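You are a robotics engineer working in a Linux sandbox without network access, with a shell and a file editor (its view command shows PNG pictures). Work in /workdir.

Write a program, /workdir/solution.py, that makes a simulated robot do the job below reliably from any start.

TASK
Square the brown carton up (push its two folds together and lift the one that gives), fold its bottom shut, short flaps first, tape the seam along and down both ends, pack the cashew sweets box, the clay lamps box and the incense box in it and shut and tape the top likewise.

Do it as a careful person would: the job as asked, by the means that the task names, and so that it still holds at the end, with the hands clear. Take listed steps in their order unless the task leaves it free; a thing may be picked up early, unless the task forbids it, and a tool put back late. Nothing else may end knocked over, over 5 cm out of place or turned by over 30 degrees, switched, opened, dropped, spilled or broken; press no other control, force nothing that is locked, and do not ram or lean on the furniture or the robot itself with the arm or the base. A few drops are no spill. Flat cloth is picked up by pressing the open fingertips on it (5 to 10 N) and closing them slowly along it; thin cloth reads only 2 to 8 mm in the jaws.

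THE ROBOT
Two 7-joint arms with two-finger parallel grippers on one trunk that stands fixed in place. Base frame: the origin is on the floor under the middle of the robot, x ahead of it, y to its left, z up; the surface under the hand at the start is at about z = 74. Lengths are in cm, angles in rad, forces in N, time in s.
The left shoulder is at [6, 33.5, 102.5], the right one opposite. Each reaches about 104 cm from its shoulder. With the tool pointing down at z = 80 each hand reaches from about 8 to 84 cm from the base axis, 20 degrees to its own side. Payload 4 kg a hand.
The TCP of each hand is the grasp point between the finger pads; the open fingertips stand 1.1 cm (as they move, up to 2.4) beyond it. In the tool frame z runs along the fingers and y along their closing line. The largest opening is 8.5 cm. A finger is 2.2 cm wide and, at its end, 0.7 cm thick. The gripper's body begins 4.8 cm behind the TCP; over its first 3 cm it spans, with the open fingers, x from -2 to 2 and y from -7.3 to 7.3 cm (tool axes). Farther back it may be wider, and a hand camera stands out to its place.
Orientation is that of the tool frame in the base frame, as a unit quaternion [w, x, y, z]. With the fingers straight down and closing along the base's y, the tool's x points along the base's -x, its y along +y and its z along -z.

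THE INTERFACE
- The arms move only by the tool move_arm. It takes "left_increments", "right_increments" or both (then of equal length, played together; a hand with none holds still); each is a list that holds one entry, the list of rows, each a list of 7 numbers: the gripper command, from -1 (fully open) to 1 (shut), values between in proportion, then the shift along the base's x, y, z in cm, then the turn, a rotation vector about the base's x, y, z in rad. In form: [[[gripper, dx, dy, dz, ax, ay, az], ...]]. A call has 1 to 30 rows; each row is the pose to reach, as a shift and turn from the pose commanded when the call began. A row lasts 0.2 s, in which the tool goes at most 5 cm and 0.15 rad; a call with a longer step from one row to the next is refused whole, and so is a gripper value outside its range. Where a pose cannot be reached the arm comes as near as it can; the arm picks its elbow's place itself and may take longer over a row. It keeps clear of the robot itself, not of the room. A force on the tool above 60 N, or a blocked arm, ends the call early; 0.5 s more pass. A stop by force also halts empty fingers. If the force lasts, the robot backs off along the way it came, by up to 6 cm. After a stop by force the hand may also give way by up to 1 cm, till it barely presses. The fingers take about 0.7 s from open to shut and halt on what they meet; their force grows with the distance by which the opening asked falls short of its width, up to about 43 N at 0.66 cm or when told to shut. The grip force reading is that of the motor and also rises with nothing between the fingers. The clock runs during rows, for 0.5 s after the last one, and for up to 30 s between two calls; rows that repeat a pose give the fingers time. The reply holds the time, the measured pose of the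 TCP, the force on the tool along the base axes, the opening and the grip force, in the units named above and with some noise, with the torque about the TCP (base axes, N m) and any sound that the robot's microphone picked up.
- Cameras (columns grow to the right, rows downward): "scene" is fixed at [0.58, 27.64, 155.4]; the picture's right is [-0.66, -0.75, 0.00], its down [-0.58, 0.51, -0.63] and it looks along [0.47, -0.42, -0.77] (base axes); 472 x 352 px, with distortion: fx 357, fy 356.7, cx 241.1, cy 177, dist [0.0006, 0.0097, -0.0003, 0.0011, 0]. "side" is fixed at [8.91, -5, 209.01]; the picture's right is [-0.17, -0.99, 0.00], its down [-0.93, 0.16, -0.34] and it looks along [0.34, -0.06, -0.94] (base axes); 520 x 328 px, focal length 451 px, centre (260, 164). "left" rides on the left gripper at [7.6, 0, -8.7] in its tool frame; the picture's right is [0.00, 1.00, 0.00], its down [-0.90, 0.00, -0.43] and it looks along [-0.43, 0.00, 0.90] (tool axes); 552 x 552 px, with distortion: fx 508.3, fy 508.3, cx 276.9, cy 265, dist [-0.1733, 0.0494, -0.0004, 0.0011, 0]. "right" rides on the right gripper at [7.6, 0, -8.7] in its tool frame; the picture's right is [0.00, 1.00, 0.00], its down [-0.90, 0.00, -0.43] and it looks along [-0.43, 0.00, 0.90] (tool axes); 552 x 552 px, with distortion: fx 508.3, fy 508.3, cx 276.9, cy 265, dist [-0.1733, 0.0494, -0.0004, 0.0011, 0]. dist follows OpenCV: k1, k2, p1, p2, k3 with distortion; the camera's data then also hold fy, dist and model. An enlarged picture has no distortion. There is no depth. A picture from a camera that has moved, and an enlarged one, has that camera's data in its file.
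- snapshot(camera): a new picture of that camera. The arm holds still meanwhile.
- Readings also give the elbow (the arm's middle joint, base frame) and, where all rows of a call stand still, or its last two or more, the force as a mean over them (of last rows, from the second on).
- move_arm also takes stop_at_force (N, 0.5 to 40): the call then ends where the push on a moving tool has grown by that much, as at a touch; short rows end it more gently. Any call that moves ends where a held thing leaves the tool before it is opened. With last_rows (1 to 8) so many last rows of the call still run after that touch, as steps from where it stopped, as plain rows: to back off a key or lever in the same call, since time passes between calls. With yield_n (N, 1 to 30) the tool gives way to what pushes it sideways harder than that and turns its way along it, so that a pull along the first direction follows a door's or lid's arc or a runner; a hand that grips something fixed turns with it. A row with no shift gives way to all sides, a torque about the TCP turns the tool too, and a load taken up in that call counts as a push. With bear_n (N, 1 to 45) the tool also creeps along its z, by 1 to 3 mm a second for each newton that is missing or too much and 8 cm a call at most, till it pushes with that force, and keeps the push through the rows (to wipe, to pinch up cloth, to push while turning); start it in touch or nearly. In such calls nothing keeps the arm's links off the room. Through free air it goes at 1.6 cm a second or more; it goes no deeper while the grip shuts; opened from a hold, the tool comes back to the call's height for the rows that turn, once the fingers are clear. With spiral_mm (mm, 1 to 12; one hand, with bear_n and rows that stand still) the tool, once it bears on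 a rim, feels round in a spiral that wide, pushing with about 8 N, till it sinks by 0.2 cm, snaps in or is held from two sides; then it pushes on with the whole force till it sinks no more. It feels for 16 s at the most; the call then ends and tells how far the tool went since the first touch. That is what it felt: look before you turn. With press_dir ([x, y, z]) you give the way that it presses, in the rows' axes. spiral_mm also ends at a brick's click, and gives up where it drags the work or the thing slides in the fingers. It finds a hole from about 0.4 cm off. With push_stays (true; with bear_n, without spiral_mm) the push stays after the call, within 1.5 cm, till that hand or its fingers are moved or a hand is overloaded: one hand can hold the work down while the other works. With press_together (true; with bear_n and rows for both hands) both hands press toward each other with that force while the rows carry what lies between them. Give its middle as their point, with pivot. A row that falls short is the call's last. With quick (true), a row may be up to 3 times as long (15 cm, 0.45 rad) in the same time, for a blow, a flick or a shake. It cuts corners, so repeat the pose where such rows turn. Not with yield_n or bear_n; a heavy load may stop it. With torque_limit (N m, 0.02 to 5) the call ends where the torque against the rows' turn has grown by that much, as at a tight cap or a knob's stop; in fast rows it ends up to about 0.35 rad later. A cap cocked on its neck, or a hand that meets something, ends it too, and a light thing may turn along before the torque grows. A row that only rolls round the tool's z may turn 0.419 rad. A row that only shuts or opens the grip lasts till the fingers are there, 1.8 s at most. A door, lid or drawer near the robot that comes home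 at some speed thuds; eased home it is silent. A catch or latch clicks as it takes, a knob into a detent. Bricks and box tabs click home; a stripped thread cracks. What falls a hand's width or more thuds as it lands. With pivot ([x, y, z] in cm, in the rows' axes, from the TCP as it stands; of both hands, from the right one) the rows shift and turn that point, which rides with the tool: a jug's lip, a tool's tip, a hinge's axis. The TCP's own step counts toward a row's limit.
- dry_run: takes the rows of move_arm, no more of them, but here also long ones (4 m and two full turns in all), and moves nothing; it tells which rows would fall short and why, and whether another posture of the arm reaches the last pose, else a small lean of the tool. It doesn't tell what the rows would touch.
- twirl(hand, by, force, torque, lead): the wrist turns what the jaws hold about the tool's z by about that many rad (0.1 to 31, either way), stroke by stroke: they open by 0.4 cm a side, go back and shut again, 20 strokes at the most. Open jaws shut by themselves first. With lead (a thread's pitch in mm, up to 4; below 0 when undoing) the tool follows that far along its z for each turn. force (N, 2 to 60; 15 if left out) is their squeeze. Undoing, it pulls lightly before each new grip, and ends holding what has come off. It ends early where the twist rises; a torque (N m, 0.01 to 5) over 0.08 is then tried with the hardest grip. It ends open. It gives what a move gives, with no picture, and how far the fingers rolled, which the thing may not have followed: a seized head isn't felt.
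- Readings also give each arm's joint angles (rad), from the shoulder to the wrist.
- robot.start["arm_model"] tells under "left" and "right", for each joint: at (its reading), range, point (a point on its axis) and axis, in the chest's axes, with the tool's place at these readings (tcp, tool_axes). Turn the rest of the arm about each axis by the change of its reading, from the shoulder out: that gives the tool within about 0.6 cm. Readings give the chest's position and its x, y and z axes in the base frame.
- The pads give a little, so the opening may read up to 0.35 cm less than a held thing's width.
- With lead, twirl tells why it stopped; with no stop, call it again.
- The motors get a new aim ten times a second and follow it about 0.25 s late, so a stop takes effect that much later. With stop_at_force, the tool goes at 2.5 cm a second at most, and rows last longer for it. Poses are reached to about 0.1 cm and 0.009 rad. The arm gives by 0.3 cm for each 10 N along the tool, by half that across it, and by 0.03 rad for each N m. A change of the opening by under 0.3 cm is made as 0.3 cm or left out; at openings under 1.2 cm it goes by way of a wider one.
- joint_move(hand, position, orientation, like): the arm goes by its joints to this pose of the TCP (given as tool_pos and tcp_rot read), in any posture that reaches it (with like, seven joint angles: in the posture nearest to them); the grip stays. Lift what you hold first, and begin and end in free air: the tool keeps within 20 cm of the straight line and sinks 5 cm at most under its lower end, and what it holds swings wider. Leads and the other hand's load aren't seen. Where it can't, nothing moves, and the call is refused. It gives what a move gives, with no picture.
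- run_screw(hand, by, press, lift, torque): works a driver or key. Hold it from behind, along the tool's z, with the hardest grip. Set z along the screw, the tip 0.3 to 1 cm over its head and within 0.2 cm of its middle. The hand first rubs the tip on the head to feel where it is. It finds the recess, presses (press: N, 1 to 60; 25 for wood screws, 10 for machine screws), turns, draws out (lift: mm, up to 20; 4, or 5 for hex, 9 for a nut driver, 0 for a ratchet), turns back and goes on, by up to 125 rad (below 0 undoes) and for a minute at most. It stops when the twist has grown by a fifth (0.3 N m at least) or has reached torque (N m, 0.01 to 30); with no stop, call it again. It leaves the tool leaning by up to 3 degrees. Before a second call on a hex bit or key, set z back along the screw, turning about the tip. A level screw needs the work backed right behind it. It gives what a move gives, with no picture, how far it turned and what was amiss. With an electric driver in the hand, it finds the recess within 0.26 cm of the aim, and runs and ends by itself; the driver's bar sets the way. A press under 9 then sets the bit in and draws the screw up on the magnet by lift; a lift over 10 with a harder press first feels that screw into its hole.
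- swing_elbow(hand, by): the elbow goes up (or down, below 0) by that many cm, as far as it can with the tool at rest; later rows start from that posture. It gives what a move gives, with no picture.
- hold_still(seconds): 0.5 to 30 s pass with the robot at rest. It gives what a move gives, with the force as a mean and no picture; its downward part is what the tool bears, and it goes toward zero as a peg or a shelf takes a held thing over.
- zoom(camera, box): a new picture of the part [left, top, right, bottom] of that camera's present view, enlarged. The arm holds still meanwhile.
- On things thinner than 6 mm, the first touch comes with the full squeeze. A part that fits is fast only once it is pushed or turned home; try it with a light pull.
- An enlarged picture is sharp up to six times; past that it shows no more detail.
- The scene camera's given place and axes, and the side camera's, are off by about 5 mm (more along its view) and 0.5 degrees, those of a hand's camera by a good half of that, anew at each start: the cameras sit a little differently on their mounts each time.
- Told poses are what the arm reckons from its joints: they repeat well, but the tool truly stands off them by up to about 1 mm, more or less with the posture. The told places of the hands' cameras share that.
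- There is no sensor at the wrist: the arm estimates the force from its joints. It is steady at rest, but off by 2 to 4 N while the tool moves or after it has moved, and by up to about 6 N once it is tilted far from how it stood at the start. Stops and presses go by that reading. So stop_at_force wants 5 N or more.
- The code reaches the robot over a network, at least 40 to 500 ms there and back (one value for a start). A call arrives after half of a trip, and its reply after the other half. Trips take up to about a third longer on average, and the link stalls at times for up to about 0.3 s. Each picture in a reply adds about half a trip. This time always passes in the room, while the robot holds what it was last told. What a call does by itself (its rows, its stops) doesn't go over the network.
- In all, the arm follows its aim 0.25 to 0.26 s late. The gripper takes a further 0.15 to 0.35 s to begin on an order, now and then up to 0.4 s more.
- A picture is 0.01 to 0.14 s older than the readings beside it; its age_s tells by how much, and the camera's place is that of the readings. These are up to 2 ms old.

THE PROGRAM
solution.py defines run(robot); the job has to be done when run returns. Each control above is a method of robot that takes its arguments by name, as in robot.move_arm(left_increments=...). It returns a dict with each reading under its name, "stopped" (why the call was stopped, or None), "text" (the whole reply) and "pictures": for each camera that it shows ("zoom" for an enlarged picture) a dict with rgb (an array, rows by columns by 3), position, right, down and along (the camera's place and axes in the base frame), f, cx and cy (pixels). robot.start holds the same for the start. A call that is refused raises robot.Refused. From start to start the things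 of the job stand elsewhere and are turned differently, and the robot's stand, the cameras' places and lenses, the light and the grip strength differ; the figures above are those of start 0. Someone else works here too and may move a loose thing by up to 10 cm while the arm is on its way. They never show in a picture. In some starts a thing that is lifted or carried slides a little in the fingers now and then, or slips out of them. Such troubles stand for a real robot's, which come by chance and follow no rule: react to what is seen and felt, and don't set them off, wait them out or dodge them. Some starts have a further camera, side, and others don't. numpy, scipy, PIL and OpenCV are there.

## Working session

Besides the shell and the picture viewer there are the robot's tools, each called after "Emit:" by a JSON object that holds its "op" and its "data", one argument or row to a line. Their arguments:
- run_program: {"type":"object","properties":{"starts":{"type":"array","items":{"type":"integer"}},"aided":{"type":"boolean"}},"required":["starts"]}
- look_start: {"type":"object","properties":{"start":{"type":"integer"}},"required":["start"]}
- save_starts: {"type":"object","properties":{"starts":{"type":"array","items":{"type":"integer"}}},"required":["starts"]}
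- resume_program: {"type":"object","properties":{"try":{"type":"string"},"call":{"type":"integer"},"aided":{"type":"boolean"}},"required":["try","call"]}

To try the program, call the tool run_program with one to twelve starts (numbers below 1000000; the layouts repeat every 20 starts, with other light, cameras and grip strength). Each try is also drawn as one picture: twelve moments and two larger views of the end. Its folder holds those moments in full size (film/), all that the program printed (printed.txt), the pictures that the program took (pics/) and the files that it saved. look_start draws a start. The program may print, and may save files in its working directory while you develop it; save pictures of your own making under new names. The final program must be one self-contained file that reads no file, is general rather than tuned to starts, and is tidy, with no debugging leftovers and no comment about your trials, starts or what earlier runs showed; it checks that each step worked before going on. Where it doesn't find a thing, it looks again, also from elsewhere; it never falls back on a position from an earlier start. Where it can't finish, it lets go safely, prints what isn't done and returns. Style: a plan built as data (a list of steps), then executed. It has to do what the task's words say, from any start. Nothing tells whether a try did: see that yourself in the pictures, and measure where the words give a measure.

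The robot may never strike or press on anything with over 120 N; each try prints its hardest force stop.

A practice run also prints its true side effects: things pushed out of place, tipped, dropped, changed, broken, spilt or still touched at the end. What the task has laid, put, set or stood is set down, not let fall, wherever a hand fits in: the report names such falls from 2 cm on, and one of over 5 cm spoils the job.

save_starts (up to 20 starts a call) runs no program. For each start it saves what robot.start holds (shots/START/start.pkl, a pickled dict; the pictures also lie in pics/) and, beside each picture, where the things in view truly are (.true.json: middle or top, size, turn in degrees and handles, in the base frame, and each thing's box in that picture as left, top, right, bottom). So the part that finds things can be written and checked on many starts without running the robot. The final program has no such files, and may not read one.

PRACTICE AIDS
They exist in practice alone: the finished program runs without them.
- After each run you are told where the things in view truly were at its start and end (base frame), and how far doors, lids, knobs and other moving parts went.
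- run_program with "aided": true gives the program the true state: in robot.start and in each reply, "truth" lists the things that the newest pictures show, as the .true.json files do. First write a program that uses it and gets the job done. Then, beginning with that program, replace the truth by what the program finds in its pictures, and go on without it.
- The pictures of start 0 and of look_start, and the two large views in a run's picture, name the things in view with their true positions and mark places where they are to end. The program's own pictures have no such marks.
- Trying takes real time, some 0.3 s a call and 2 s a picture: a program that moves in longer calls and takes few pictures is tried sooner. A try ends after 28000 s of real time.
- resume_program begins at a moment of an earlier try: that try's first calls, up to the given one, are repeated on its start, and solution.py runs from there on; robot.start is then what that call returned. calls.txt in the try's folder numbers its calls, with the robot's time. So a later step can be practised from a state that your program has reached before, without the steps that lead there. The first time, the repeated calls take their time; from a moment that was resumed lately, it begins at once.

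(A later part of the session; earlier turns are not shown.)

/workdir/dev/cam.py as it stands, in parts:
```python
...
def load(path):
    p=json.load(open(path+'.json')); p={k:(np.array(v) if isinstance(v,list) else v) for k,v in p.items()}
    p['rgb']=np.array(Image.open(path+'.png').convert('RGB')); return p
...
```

Emit:
{"op": "run_program", "data": {
  "starts": [4,5,8,10,11,12],
  "aided": true
}}

```text
start 4: the program crashed; ended at 10 s after 2 calls; force stops 0; side effects: none; picture: runs/028_start4/film.png
truly, at the start (base frame, cm): brown carton middle [46.4, -15.9, 74.2], turned -7.0 degrees; cashew sweets box middle [39.9, 23.5, 75.7], turned -108.0 degrees; brown carton inside top [45.8, -20.3, 82.8], turned -7.0 degrees; clay lamps box middle [51.5, 13.5, 75.9], turned 64.0 degrees; incense box middle [71.3, 14.9, 75.2], turned -1.0 degrees; brown carton left bottom flap middle [41.8, -24.4, 74.9], turned to 0.0 degrees (shut 90.0, open 0.0); brown carton front bottom flap middle [45.2, -25.2, 74.2], turned to 0.0 degrees (shut 90.0, open 0.0); brown carton left wall middle [42.9, -15.5, 74.9], turned to 2.0 degrees (shut 90.0, open 0.0); brown carton back bottom flap middle [62.1, -27.3, 75.2], turned to 0.0 degrees (shut 90.0, open 0.0); brown carton back wall middle [63.2, -18.0, 75.2], turned to 178.0 degrees (shut 90.0, open 0.0); brown carton right bottom flap middle [65.6, -27.3, 74.5], turned to -0.0 degrees (shut 90.0, open 0.0); brown carton left top flap middle [44.0, -6.5, 74.9], turned to 0.0 degrees (shut 90.0, open 0.0); brown carton front top flap middle [47.5, -6.6, 74.2], turned to 0.0 degrees (shut 90.0, open 0.0); brown carton back top flap middle [64.4, -8.6, 75.2], turned to 0.0 degrees (shut 90.0, open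 0.0); red tape gun middle [53.9, -55.6, 76.9], turned 10.0 degrees; carton leaflet middle [86.8, -31.1, 87.3], turned -91.0 degrees
truly, at the end (base frame, cm): brown carton middle [46.4, -15.9, 74.2], turned -7.0 degrees; cashew sweets box middle [39.9, 23.5, 75.7], turned -108.0 degrees; brown carton inside top [45.8, -20.3, 82.8], turned -7.0 degrees; clay lamps box middle [51.5, 13.5, 75.9], turned 64.0 degrees; incense box middle [71.3, 14.9, 75.2], turned -1.0 degrees; brown carton left bottom flap middle [41.8, -24.4, 74.9], turned to 0.0 degrees (shut 90.0, open 0.0); brown carton front bottom flap middle [45.2, -25.2, 74.2], turned to 0.0 degrees (shut 90.0, open 0.0); brown carton left wall middle [42.9, -15.5, 74.9], turned to 2.0 degrees (shut 90.0, open 0.0); brown carton back bottom flap middle [62.1, -27.3, 75.2], turned to 0.0 degrees (shut 90.0, open 0.0); brown carton back wall middle [63.2, -18.0, 75.2], turned to 178.0 degrees (shut 90.0, open 0.0); brown carton right bottom flap middle [65.6, -27.3, 74.5], turned to -0.0 degrees (shut 90.0, open 0.0); brown carton left top flap middle [44.0, -6.5, 74.9], turned to 0.0 degrees (shut 90.0, open 0.0); brown carton front top flap middle [47.5, -6.6, 74.2], turned to 0.0 degrees (shut 90.0, open 0.0); brown carton back top flap middle [64.4, -8.6, 75.2], turned to 0.0 degrees (shut 90.0, open 0.0); red tape gun middle [53.9, -55.6, 76.9], turned 10.0 degrees; carton leaflet middle [86.8, -31.1, 87.3], turned -91.0 degrees
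truly, parts that move: brown carton left bottom flap turns from 90 (shut) to 0 (open) degrees: 0 at the start, 0 to 0 on the way, 0 at the end; brown carton front bottom flap turns from 90 (shut) to 0 (open) degrees: 0 at the start, 0 to 0 on the way, 0 at the end; brown carton left wall turns from 90 (shut) to 0 (open) degrees: 2 at the start, 2 to 2 on the way, 2 at the end; brown carton back bottom flap turns from 90 (shut) to 0 (open) degrees: 0 at the start, 0 to 0 on the way, 0 at the end; brown carton back wall turns from 90 (shut) to 0 (open) degrees: 178 at the start, 178 to 178 on the way, 178 at the end; brown carton right bottom flap turns from 90 (shut) to 0 (open) degrees: -0 at the start, -0 to -0 on the way, -0 at the end; brown carton left top flap turns from 90 (shut) to 0 (open) degrees: 0 at the start, 0 to 0 on the way, 0 at the end; brown carton front top flap turns from 90 (shut) to 0 (open) degrees: 0 at the start, 0 to 0 on the way, 0 at the end
Traceback (most recent call last):
  File "solution.py", line 174, in run
    look('right',(48,-25,140),(48,-25,74),True)
    ~~~~^^^^^^^^^^^^^^^^^^^^^^^^^^^^^^^^^^^^^^^
  File "solution.py", line 168, in look
    if first: b.jm(h,p,R,like=A[h].solve(p,R,0))
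              ~~~~^^^^^^^^^^^^^^^^^^^^^^^^^^^^^^
  File "solution.py", line 78, in jm
    s.r=s.robot.joint_move(hand=h,position=[float(x) for x in p],orientation=matq(R),**kw); s.note(s.r)
        ~~~~~~~~~~~~~~~~~~^^^^^^^^^^^^^^^^^^^^^^^^^^^^^^^^^^^^^^^^^^^^^^^^^^^^^^^^^^^^^^^^
Refused: it found no way there; nothing moved

start 5: the program crashed; ended at 9 s after 2 calls; force stops 0; side effects: none; picture: runs/028_start5/film.png
truly, at the start (base frame, cm): brown carton middle [40.8, -17.3, 74.2], turned -109.0 degrees; cashew sweets box middle [27.4, 13.7, 75.7], turned -60.0 degrees; brown carton inside top [36.6, -15.9, 82.8], turned -109.0 degrees; clay lamps box middle [37.4, 5.0, 75.9], turned -89.0 degrees; incense box middle [47.5, 12.6, 75.2], turned -105.0 degrees; brown carton front top flap middle [49.7, -20.4, 74.2], turned to 0.0 degrees (shut 90.0, open 0.0); brown carton left top flap middle [50.4, -17.0, 74.9], turned to 0.0 degrees (shut 90.0, open 0.0); carton leaflet middle [69.5, -20.3, 87.3], turned -107.0 degrees; brown carton back top flap middle [44.1, -36.5, 75.2], turned to 0.0 degrees (shut 90.0, open 0.0); brown carton left wall middle [42.0, -14.0, 74.9], turned to 2.0 degrees (shut 90.0, open 0.0); brown carton back wall middle [35.2, -33.4, 75.2], turned to 178.0 degrees (shut 90.0, open 0.0); brown carton left bottom flap middle [33.5, -11.1, 74.9], turned to 0.0 degrees (shut 90.0, open 0.0); brown carton right top flap middle [42.5, -39.7, 74.5], turned to -0.0 degrees (shut 90.0, open 0.0); brown carton right wall middle [34.0, -36.7, 74.5], turned to 2.0 degrees (shut 90.0, open 0.0); brown carton front bottom flap middle [31.9, -14.3, 74.2], turned to 0.0 degrees (shut 90.0, open 0.0); brown carton back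 bottom flap middle [26.3, -30.3, 75.2], turned to 0.0 degrees (shut 90.0, open 0.0)
truly, at the end (base frame, cm): brown carton middle [40.8, -17.3, 74.2], turned -109.0 degrees; cashew sweets box middle [27.4, 13.7, 75.7], turned -60.0 degrees; brown carton inside top [36.6, -15.9, 82.8], turned -109.0 degrees; clay lamps box middle [37.4, 5.0, 75.9], turned -89.0 degrees; incense box middle [47.5, 12.6, 75.2], turned -105.0 degrees; brown carton front top flap middle [49.7, -20.4, 74.2], turned to 0.0 degrees (shut 90.0, open 0.0); brown carton left top flap middle [50.4, -17.0, 74.9], turned to 0.0 degrees (shut 90.0, open 0.0); carton leaflet middle [69.5, -20.3, 87.3], turned -107.0 degrees; brown carton back top flap middle [44.1, -36.5, 75.2], turned to 0.0 degrees (shut 90.0, open 0.0); brown carton left wall middle [42.0, -14.0, 74.9], turned to 2.0 degrees (shut 90.0, open 0.0); brown carton back wall middle [35.2, -33.4, 75.2], turned to 178.0 degrees (shut 90.0, open 0.0); brown carton right top flap middle [42.5, -39.7, 74.5], turned to -0.0 degrees (shut 90.0, open 0.0); brown carton right wall middle [34.0, -36.7, 74.5], turned to 2.0 degrees (shut 90.0, open 0.0); brown carton left bottom flap middle [33.5, -11.1, 74.9], turned to 0.0 degrees (shut 90.0, open 0.0); brown carton front bottom flap middle [31.9, -14.3, 74.2], turned to 0.0 degrees (shut 90.0, open 0.0); brown carton back bottom flap middle [26.3, -30.3, 75.2], turned to 0.0 degrees (shut 90.0, open 0.0)
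truly, parts that move: brown carton front top flap turns from 90 (shut) to 0 (open) degrees: 0 at the start, 0 to 0 on the way, 0 at the end; brown carton left top flap turns from 90 (shut) to 0 (open) degrees: 0 at the start, 0 to 0 on the way, 0 at the end; brown carton back top flap turns from 90 (shut) to 0 (open) degrees: 0 at the start, 0 to 0 on the way, 0 at the end; brown carton left wall turns from 90 (shut) to 0 (open) degrees: 2 at the start, 2 to 2 on the way, 2 at the end; brown carton back wall turns from 90 (shut) to 0 (open) degrees: 178 at the start, 178 to 178 on the way, 178 at the end; brown carton left bottom flap turns from 90 (shut) to 0 (open) degrees: 0 at the start, 0 to 0 on the way, 0 at the end; brown carton right top flap turns from 90 (shut) to 0 (open) degrees: -0 at the start, -0 to -0 on the way, -0 at the end; brown carton right wall turns from 90 (shut) to 0 (open) degrees: 2 at the start, 2 to 2 on the way, 2 at the end
Traceback (most recent call last):
  File "solution.py", line 174, in run
    look('right',(48,-25,140),(48,-25,74),True)
    ~~~~^^^^^^^^^^^^^^^^^^^^^^^^^^^^^^^^^^^^^^^
  File "solution.py", line 168, in look
    if first: b.jm(h,p,R,like=A[h].solve(p,R,0))
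              ~~~~^^^^^^^^^^^^^^^^^^^^^^^^^^^^^^
  File "solution.py", line 78, in jm
    s.r=s.robot.joint_move(hand=h,position=[float(x) for x in p],orientation=matq(R),**kw); s.note(s.r)
        ~~~~~~~~~~~~~~~~~~^^^^^^^^^^^^^^^^^^^^^^^^^^^^^^^^^^^^^^^^^^^^^^^^^^^^^^^^^^^^^^^^
Refused: it found no way there; nothing moved

start 8: the program crashed; ended at 10 s after 2 calls; force stops 0; side effects: none; picture: runs/028_start8/film.png
truly, at the start (base frame, cm): brown carton middle [57.7, -19.6, 74.2], turned -78.0 degrees; cashew sweets box middle [45.3, 2.2, 75.7], turned -39.0 degrees; brown carton inside top [53.3, -20.6, 82.8], turned -78.0 degrees; clay lamps box middle [48.7, 17.5, 75.9], turned 151.0 degrees; incense box middle [67.1, 9.6, 75.2], turned -179.0 degrees; brown carton back bottom flap middle [52.2, -38.3, 75.2], turned to 0.0 degrees (shut 90.0, open 0.0); brown carton back wall middle [61.3, -36.2, 75.2], turned to 178.0 degrees (shut 90.0, open 0.0); brown carton right bottom flap middle [53.3, -41.6, 74.5], turned to -0.0 degrees (shut 90.0, open 0.0); brown carton right wall middle [62.1, -39.7, 74.5], turned to 2.0 degrees (shut 90.0, open 0.0); brown carton front bottom flap middle [48.5, -21.7, 74.2], turned to 0.0 degrees (shut 90.0, open 0.0); brown carton left bottom flap middle [48.1, -18.2, 74.9], turned to 0.0 degrees (shut 90.0, open 0.0); brown carton left wall middle [56.9, -16.2, 74.9], turned to 2.0 degrees (shut 90.0, open 0.0); brown carton back top flap middle [70.5, -34.2, 75.2], turned to 0.0 degrees (shut 90.0, open 0.0); brown carton right top flap middle [70.9, -37.7, 74.5], turned to -0.0 degrees (shut 90.0, open 0.0); brown carton front top flap middle [66.8, -17.6, 74.2], turned to 0.0 degrees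 (shut 90.0, open 0.0); brown carton left top flap middle [65.7, -14.3, 74.9], turned to 0.0 degrees (shut 90.0, open 0.0)
truly, at the end (base frame, cm): brown carton middle [57.7, -19.6, 74.2], turned -78.0 degrees; cashew sweets box middle [45.3, 2.2, 75.7], turned -39.0 degrees; brown carton inside top [53.3, -20.6, 82.8], turned -78.0 degrees; clay lamps box middle [48.7, 17.5, 75.9], turned 151.0 degrees; incense box middle [67.1, 9.6, 75.2], turned -179.0 degrees; brown carton back bottom flap middle [52.2, -38.3, 75.2], turned to 0.0 degrees (shut 90.0, open 0.0); brown carton back wall middle [61.3, -36.2, 75.2], turned to 178.0 degrees (shut 90.0, open 0.0); brown carton right bottom flap middle [53.3, -41.6, 74.5], turned to -0.0 degrees (shut 90.0, open 0.0); brown carton right wall middle [62.1, -39.7, 74.5], turned to 2.0 degrees (shut 90.0, open 0.0); brown carton front bottom flap middle [48.5, -21.7, 74.2], turned to 0.0 degrees (shut 90.0, open 0.0); brown carton left bottom flap middle [48.1, -18.2, 74.9], turned to 0.0 degrees (shut 90.0, open 0.0); brown carton left wall middle [56.9, -16.2, 74.9], turned to 2.0 degrees (shut 90.0, open 0.0); brown carton back top flap middle [70.5, -34.2, 75.2], turned to 0.0 degrees (shut 90.0, open 0.0); brown carton right top flap middle [70.9, -37.7, 74.5], turned to -0.0 degrees (shut 90.0, open 0.0); brown carton front top flap middle [66.8, -17.6, 74.2], turned to 0.0 degrees (shut 90.0, open 0.0); brown carton left top flap middle [65.7, -14.3, 74.9], turned to 0.0 degrees (shut 90.0, open 0.0)
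truly, parts that move: brown carton back bottom flap turns from 90 (shut) to 0 (open) degrees: 0 at the start, 0 to 0 on the way, 0 at the end; brown carton back wall turns from 90 (shut) to 0 (open) degrees: 178 at the start, 178 to 178 on the way, 178 at the end; brown carton right bottom flap turns from 90 (shut) to 0 (open) degrees: -0 at the start, -0 to -0 on the way, -0 at the end; brown carton right wall turns from 90 (shut) to 0 (open) degrees: 2 at the start, 2 to 2 on the way, 2 at the end; brown carton front bottom flap turns from 90 (shut) to 0 (open) degrees: 0 at the start, 0 to 0 on the way, 0 at the end; brown carton left bottom flap turns from 90 (shut) to 0 (open) degrees: 0 at the start, 0 to 0 on the way, 0 at the end; brown carton left wall turns from 90 (shut) to 0 (open) degrees: 2 at the start, 2 to 2 on the way, 2 at the end; brown carton back top flap turns from 90 (shut) to 0 (open) degrees: 0 at the start, 0 to 0 on the way, 0 at the end
Traceback (most recent call last):
  File "solution.py", line 174, in run
    look('right',(48,-25,140),(48,-25,74),True)
    ~~~~^^^^^^^^^^^^^^^^^^^^^^^^^^^^^^^^^^^^^^^
  File "solution.py", line 168, in look
    if first: b.jm(h,p,R,like=A[h].solve(p,R,0))
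              ~~~~^^^^^^^^^^^^^^^^^^^^^^^^^^^^^^
  File "solution.py", line 78, in jm
    s.r=s.robot.joint_move(hand=h,position=[float(x) for x in p],orientation=matq(R),**kw); s.note(s.r)
        ~~~~~~~~~~~~~~~~~~^^^^^^^^^^^^^^^^^^^^^^^^^^^^^^^^^^^^^^^^^^^^^^^^^^^^^^^^^^^^^^^^
Refused: it found no way there; nothing moved

start 10: the program crashed; ended at 9 s after 2 calls; force stops 0; side effects: none; picture: runs/028_start10/film.png
truly, at the start (base frame, cm): brown carton middle [58.1, -21.9, 74.2], turned -85.0 degrees; cashew sweets box middle [45.3, 12.6, 75.7], turned 93.0 degrees; brown carton inside top [53.6, -22.2, 82.8], turned -85.0 degrees; clay lamps box middle [55.1, 4.0, 75.9], turned -104.0 degrees; incense box middle [70.8, 8.2, 75.2], turned 45.0 degrees; brown carton front bottom flap middle [48.7, -22.6, 74.2], turned to 0.0 degrees (shut 90.0, open 0.0); brown carton left bottom flap middle [48.8, -19.1, 74.9], turned to 0.0 degrees (shut 90.0, open 0.0); brown carton back bottom flap middle [50.1, -39.6, 75.2], turned to 0.0 degrees (shut 90.0, open 0.0); brown carton right bottom flap middle [50.7, -43.0, 74.5], turned to -0.0 degrees (shut 90.0, open 0.0); brown carton left wall middle [57.8, -18.4, 74.9], turned to 2.0 degrees (shut 90.0, open 0.0); brown carton back wall middle [59.4, -38.8, 75.2], turned to 178.0 degrees (shut 90.0, open 0.0); brown carton right wall middle [59.7, -42.3, 74.5], turned to 2.0 degrees (shut 90.0, open 0.0); brown carton left top flap middle [66.8, -17.7, 74.9], turned to 0.0 degrees (shut 90.0, open 0.0); brown carton front top flap middle [67.4, -21.1, 74.2], turned to 0.0 degrees (shut 90.0, open 0.0); brown carton back top flap middle [68.8, -38.1, 75.2], turned to 0.0 degrees (shut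 90.0, open 0.0); brown carton right top flap middle [68.7, -41.6, 74.5], turned to -0.0 degrees (shut 90.0, open 0.0)
truly, at the end (base frame, cm): brown carton middle [58.1, -21.9, 74.2], turned -85.0 degrees; cashew sweets box middle [45.3, 12.6, 75.7], turned 93.0 degrees; brown carton inside top [53.6, -22.2, 82.8], turned -85.0 degrees; clay lamps box middle [55.1, 4.0, 75.9], turned -104.0 degrees; incense box middle [70.8, 8.2, 75.2], turned 45.0 degrees; brown carton front bottom flap middle [48.7, -22.6, 74.2], turned to 0.0 degrees (shut 90.0, open 0.0); brown carton left bottom flap middle [48.8, -19.1, 74.9], turned to 0.0 degrees (shut 90.0, open 0.0); brown carton back bottom flap middle [50.1, -39.6, 75.2], turned to 0.0 degrees (shut 90.0, open 0.0); brown carton right bottom flap middle [50.7, -43.0, 74.5], turned to -0.0 degrees (shut 90.0, open 0.0); brown carton left wall middle [57.8, -18.4, 74.9], turned to 2.0 degrees (shut 90.0, open 0.0); brown carton back wall middle [59.4, -38.8, 75.2], turned to 178.0 degrees (shut 90.0, open 0.0); brown carton right wall middle [59.7, -42.3, 74.5], turned to 2.0 degrees (shut 90.0, open 0.0); brown carton left top flap middle [66.8, -17.7, 74.9], turned to 0.0 degrees (shut 90.0, open 0.0); brown carton front top flap middle [67.4, -21.1, 74.2], turned to 0.0 degrees (shut 90.0, open 0.0); brown carton back top flap middle [68.8, -38.1, 75.2], turned to 0.0 degrees (shut 90.0, open 0.0); brown carton right top flap middle [68.7, -41.6, 74.5], turned to -0.0 degrees (shut 90.0, open 0.0)
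truly, parts that move: brown carton front bottom flap turns from 90 (shut) to 0 (open) degrees: 0 at the start, 0 to 0 on the way, 0 at the end; brown carton left bottom flap turns from 90 (shut) to 0 (open) degrees: 0 at the start, 0 to 0 on the way, 0 at the end; brown carton back bottom flap turns from 90 (shut) to 0 (open) degrees: 0 at the start, 0 to 0 on the way, 0 at the end; brown carton right bottom flap turns from 90 (shut) to 0 (open) degrees: -0 at the start, -0 to -0 on the way, -0 at the end; brown carton left wall turns from 90 (shut) to 0 (open) degrees: 2 at the start, 2 to 2 on the way, 2 at the end; brown carton back wall turns from 90 (shut) to 0 (open) degrees: 178 at the start, 178 to 178 on the way, 178 at the end; brown carton right wall turns from 90 (shut) to 0 (open) degrees: 2 at the start, 2 to 2 on the way, 2 at the end; brown carton left top flap turns from 90 (shut) to 0 (open) degrees: 0 at the start, 0 to 0 on the way, 0 at the end
Traceback (most recent call last):
  File "solution.py", line 174, in run
    look('right',(48,-25,140),(48,-25,74),True)
    ~~~~^^^^^^^^^^^^^^^^^^^^^^^^^^^^^^^^^^^^^^^
  File "solution.py", line 168, in look
    if first: b.jm(h,p,R,like=A[h].solve(p,R,0))
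              ~~~~^^^^^^^^^^^^^^^^^^^^^^^^^^^^^^
  File "solution.py", line 78, in jm
    s.r=s.robot.joint_move(hand=h,position=[float(x) for x in p],orientation=matq(R),**kw); s.note(s.r)
        ~~~~~~~~~~~~~~~~~~^^^^^^^^^^^^^^^^^^^^^^^^^^^^^^^^^^^^^^^^^^^^^^^^^^^^^^^^^^^^^^^^
Refused: it found no way there; nothing moved

start 11: the program ran to its end; ended at 23 s after 6 calls; force stops 0; side effects: none; picture: runs/028_start11/film.png
truly, at the start (base frame, cm): brown carton middle [41.5, -21.5, 74.2], turned -90.0 degrees; cashew sweets box middle [34.1, 9.2, 75.7], turned -104.0 degrees; brown carton inside top [37.0, -21.5, 82.8], turned -90.0 degrees; clay lamps box middle [41.2, -5.3, 75.9], turned 7.0 degrees; incense box middle [50.1, 12.5, 75.2], turned 137.0 degrees; brown carton back top flap middle [50.9, -38.5, 75.2], turned to 0.0 degrees (shut 90.0, open 0.0); brown carton back wall middle [41.5, -38.5, 75.2], turned to 178.0 degrees (shut 90.0, open 0.0); brown carton right top flap middle [50.5, -42.0, 74.5], turned to -0.0 degrees (shut 90.0, open 0.0); brown carton right wall middle [41.5, -42.0, 74.5], turned to 2.0 degrees (shut 90.0, open 0.0); brown carton back bottom flap middle [32.1, -38.5, 75.2], turned to 0.0 degrees (shut 90.0, open 0.0); brown carton right bottom flap middle [32.5, -42.0, 74.5], turned to -0.0 degrees (shut 90.0, open 0.0); brown carton front top flap middle [50.9, -21.5, 74.2], turned to 0.0 degrees (shut 90.0, open 0.0); red tape gun middle [43.9, -65.6, 76.9], turned 10.0 degrees; brown carton left wall middle [41.5, -18.0, 74.9], turned to 2.0 degrees (shut 90.0, open 0.0); brown carton left top flap middle [50.5, -18.0, 74.9], turned to 0.0 degrees (shut 90.0, open 0.0); brown carton front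 bottom flap middle [32.1, -21.5, 74.2], turned to 0.0 degrees (shut 90.0, open 0.0)
truly, at the end (base frame, cm): brown carton middle [41.5, -21.5, 74.2], turned -90.0 degrees; cashew sweets box middle [34.1, 9.2, 75.7], turned -104.0 degrees; brown carton inside top [37.0, -21.5, 82.8], turned -90.0 degrees; clay lamps box middle [41.2, -5.3, 75.9], turned 7.0 degrees; incense box middle [50.1, 12.5, 75.2], turned 137.0 degrees; red tape gun middle [43.9, -65.6, 76.9], turned 10.0 degrees
truly, parts that move: brown carton back top flap turns from 90 (shut) to 0 (open) degrees: 0 at the start, 0 to 0 on the way, 0 at the end; brown carton back wall turns from 90 (shut) to 0 (open) degrees: 178 at the start, 178 to 178 on the way, 178 at the end; brown carton right top flap turns from 90 (shut) to 0 (open) degrees: -0 at the start, -0 to -0 on the way, -0 at the end; brown carton right wall turns from 90 (shut) to 0 (open) degrees: 2 at the start, 2 to 2 on the way, 2 at the end; brown carton back bottom flap turns from 90 (shut) to 0 (open) degrees: 0 at the start, 0 to 0 on the way, 0 at the end; brown carton right bottom flap turns from 90 (shut) to 0 (open) degrees: -0 at the start, -0 to -0 on the way, -0 at the end; brown carton front top flap turns from 90 (shut) to 0 (open) degrees: 0 at the start, 0 to 0 on the way, 0 at the end; brown carton left wall turns from 90 (shut) to 0 (open) degrees: 2 at the start, 2 to 2 on the way, 2 at the end
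8743 17 23.1 [10.79, 30.62, 144.19] [12.9, -29.81, 143.9]

start 12: the program ran to its end; ended at 18 s after 6 calls; force stops 0; side effects: none; picture: runs/028_start12/film.png
truly, at the start (base frame, cm): cashew sweets box middle [50.5, 36.5, 75.7], turned 152.0 degrees; brown carton inside top [40.6, -2.8, 82.8], turned -71.0 degrees; clay lamps box middle [44.7, 22.1, 75.9], turned 115.0 degrees; incense box middle [64.7, 21.0, 75.2], turned -79.0 degrees; brown carton back wall middle [50.4, -17.5, 75.2], turned to 178.0 degrees (shut 90.0, open 0.0); brown carton back top flap middle [59.2, -14.4, 75.2], turned to 0.0 degrees (shut 90.0, open 0.0); brown carton back bottom flap middle [41.5, -20.5, 75.2], turned to 0.0 degrees (shut 90.0, open 0.0); brown carton front top flap middle [53.7, 1.7, 74.2], turned to 0.0 degrees (shut 90.0, open 0.0); brown carton left wall middle [43.7, 1.9, 74.9], turned to 2.0 degrees (shut 90.0, open 0.0); brown carton left top flap middle [52.2, 4.9, 74.9], turned to 0.0 degrees (shut 90.0, open 0.0); brown carton front bottom flap middle [36.0, -4.4, 74.2], turned to 0.0 degrees (shut 90.0, open 0.0); brown carton left bottom flap middle [35.2, -1.0, 74.9], turned to 0.0 degrees (shut 90.0, open 0.0); carton leaflet middle [82.5, -14.6, 87.3], turned -75.0 degrees; red tape gun middle [48.9, -45.6, 76.9], turned 10.0 degrees
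truly, at the end (base frame, cm): brown carton middle [44.8, -1.4, 74.2], turned -71.0 degrees; cashew sweets box middle [50.5, 36.5, 75.7], turned 152.0 degrees; brown carton inside top [40.6, -2.8, 82.8], turned -71.0 degrees; clay lamps box middle [44.7, 22.1, 75.9], turned 115.0 degrees; incense box middle [64.7, 21.0, 75.2], turned -79.0 degrees; red tape gun middle [48.9, -45.6, 76.9], turned 10.0 degrees
truly, parts that move: brown carton back wall turns from 90 (shut) to 0 (open) degrees: 178 at the start, 178 to 178 on the way, 178 at the end; brown carton back top flap turns from 90 (shut) to 0 (open) degrees: 0 at the start, 0 to 0 on the way, 0 at the end; brown carton back bottom flap turns from 90 (shut) to 0 (open) degrees: 0 at the start, 0 to 0 on the way, 0 at the end; brown carton front top flap turns from 90 (shut) to 0 (open) degrees: 0 at the start, 0 to 0 on the way, 0 at the end; brown carton left wall turns from 90 (shut) to 0 (open) degrees: 2 at the start, 2 to 2 on the way, 2 at the end; brown carton left top flap turns from 90 (shut) to 0 (open) degrees: 0 at the start, 0 to 0 on the way, 0 at the end; brown carton front bottom flap turns from 90 (shut) to 0 (open) degrees: 0 at the start, 0 to 0 on the way, 0 at the end; brown carton left bottom flap turns from 90 (shut) to 0 (open) degrees: 0 at the start, 0 to 0 on the way, 0 at the end
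8727 15 17.6 [10.69, 30.71, 144.19] [13.08, -29.8, 143.9]
```

```bash
cd /workdir; date -d '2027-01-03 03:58:03' +%s; for r in runs/028*; do echo $r $(stat -c %Y $r/solution.py $r/calls.txt $r/printed.txt $r/film.png); done; cat runs/028_start4/calls.txt | cut -c1-300; python3 - <<'E'
from PIL import Image
import glob
fs=sorted(glob.glob('runs/028_start11/pics/00[1-9]*.png'))+sorted(glob.glob('runs/028_start12/pics/00[1-9]*.png'))
m=Image.new('RGB',(1500,1000))
for k,f in enumerate(fs): m.paste(Image.open(f).convert('RGB').resize((500,500)),((k%3)*500,(k//3)*500))
m.save('v/a.png')
E
```

```text
1798948683
runs/028_start10 1798948745 0 1798948752 0
runs/028_start11 1798948742 0 1798948760 0
runs/028_start12 1798948726 0 1798948741 0
runs/028_start4 1798948725 0 1798948734 0
runs/028_start5 1798948724 0 1798948732 0
runs/028_start8 1798948725 0 1798948734 0
1 9.5 s joint_move
```

View /workdir/v/a.png

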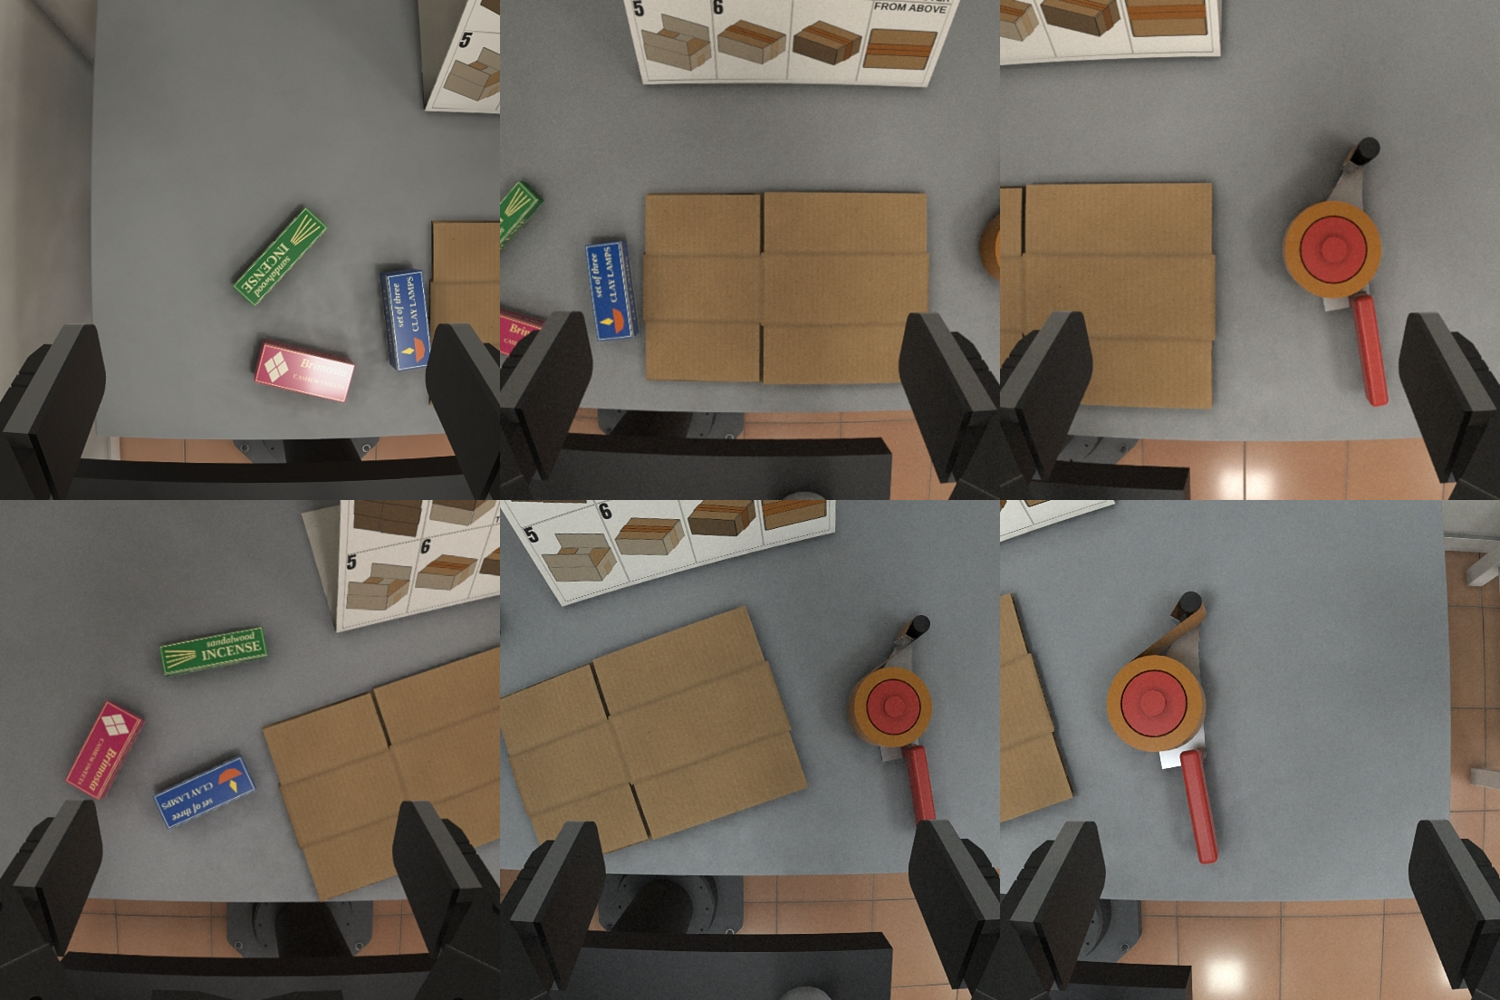

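```bash
cd /workdir && cat > dev/c1.py <<'E'
import pickle,glob,numpy as np,cv2
from PIL import Image
pics=[]
for f in sorted(glob.glob('runs/028_*/survey.pkl')):
    out,truth=pickle.load(open(f,'rb')); pics+=[o[1] for o in out]
for s in (1,4,5,8,9,14):
    pics.append(pickle.load(open(f'shots/{s}/start.pkl','rb'))['pictures']['right'])
for f in ['runs/016_start13/pics/096_left.png','runs/027_start13/pics/168_left.png','runs/026_start13/pics/173_left.png']:
    pics.append({'rgb':np.array(Image.open(f).convert('RGB'))})
tiles=[]
for p in pics:
    rgb=cv2.GaussianBlur(p['rgb'].astype(np.float32),(0,0),1.0)
    mx,mn=rgb.max(2),rgb.min(2)
    g=np.median(rgb[((mx-mn)<0.2*mx)&(mx>80)&(mx<220)],0)
    hsv=cv2.cvtColor(rgb/g.astype(np.float32),cv2.COLOR_RGB2HSV)
    h=(hsv[...,0]+60)%360; ok=hsv[...,2]>0.3
    H,_,_=np.histogram2d(hsv[...,1][ok],h[ok],bins=(100,140),range=((0,1),(0,140)))
    t=cv2.applyColorMap((np.log1p(H)*28).clip(0,255).astype(np.uint8),cv2.COLORMAP_INFERNO)[...,::-1]
    t=cv2.resize(t,None,fx=2,fy=2,interpolation=cv2.INTER_NEAREST)
    for x in range(0,280,20): t[::4,x]=255 if x==120 else 120
    for y in range(0,200,40): t[y,::4]=120
    tiles.append(t); print(g.round(),end=' ')
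Image.fromarray(np.vstack([np.hstack(tiles[i:i+5]) for i in range(0,15,5)])).save('v/a.png')
t=[]
for s in (0,1,4,5):
    p=pickle.load(open(f'shots/{s}/start.pkl','rb'))['pictures']['left']; print(p['f'],p['cx'],p['cy'],p['dist'],p['rgb'].shape)
    t.append(cv2.resize(p['rgb'],(400,400)))
Image.fromarray(np.hstack(t)).save('v/b.png')
for s in range(20):
    P=pickle.load(open(f'shots/{s}/start.pkl','rb'))['pictures']; print(s,P['left']['f'],P['left']['rgb'].shape[:2],P['right']['f'],end=' | ')
E
python3 dev/c1.py
```

```text
[117. 116. 110.] [117. 116. 110.] [129. 127. 121.] [102. 101.  98.] [111. 115. 115.] [125. 129. 129.] [122. 127. 128.] [114. 112. 112.] [117. 115. 110.] [144. 141. 134.] [120. 117. 114.] [121. 129. 131.] [140. 140. 136.] [110. 111. 108.] [119. 120. 116.] 508.3 276.9 265.0 [-0.1733  0.0494 -0.0004  0.0011  0.    ] (552, 552, 3)
508.3 276.9 265.0 [-0.1733  0.0494 -0.0004  0.0011  0.    ] (552, 552, 3)
508.3 276.9 265.0 [-0.1733  0.0494 -0.0004  0.0011  0.    ] (552, 552, 3)
508.3 276.9 265.0 [-0.1733  0.0494 -0.0004  0.0011  0.    ] (552, 552, 3)
0 508.3 (552, 552) 508.3 | 1 508.3 (552, 552) 508.3 | 2 508.3 (552, 552) 508.3 | 3 508.3 (552, 552) 508.3 | 4 508.3 (552, 552) 508.3 | 5 508.3 (552, 552) 508.3 | 6 508.3 (552, 552) 508.3 | 7 508.3 (552, 552) 508.3 | 8 508.3 (552, 552) 508.3 | 9 508.3 (552, 552) 508.3 | 10 508.3 (552, 552) 508.3 | 11 508.3 (552, 552) 508.3 | 12 508.3 (552, 552) 508.3 | 13 508.3 (552, 552) 508.3 | 14 508.3 (552, 552) 508.3 | 15 508.3 (552, 552) 508.3 | 16 508.3 (552, 552) 508.3 | 17 508.3 (552, 552) 508.3 | 18 508.3 (552, 552) 508.3 | 19 508.3 (552, 552) 508.3 | 
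```

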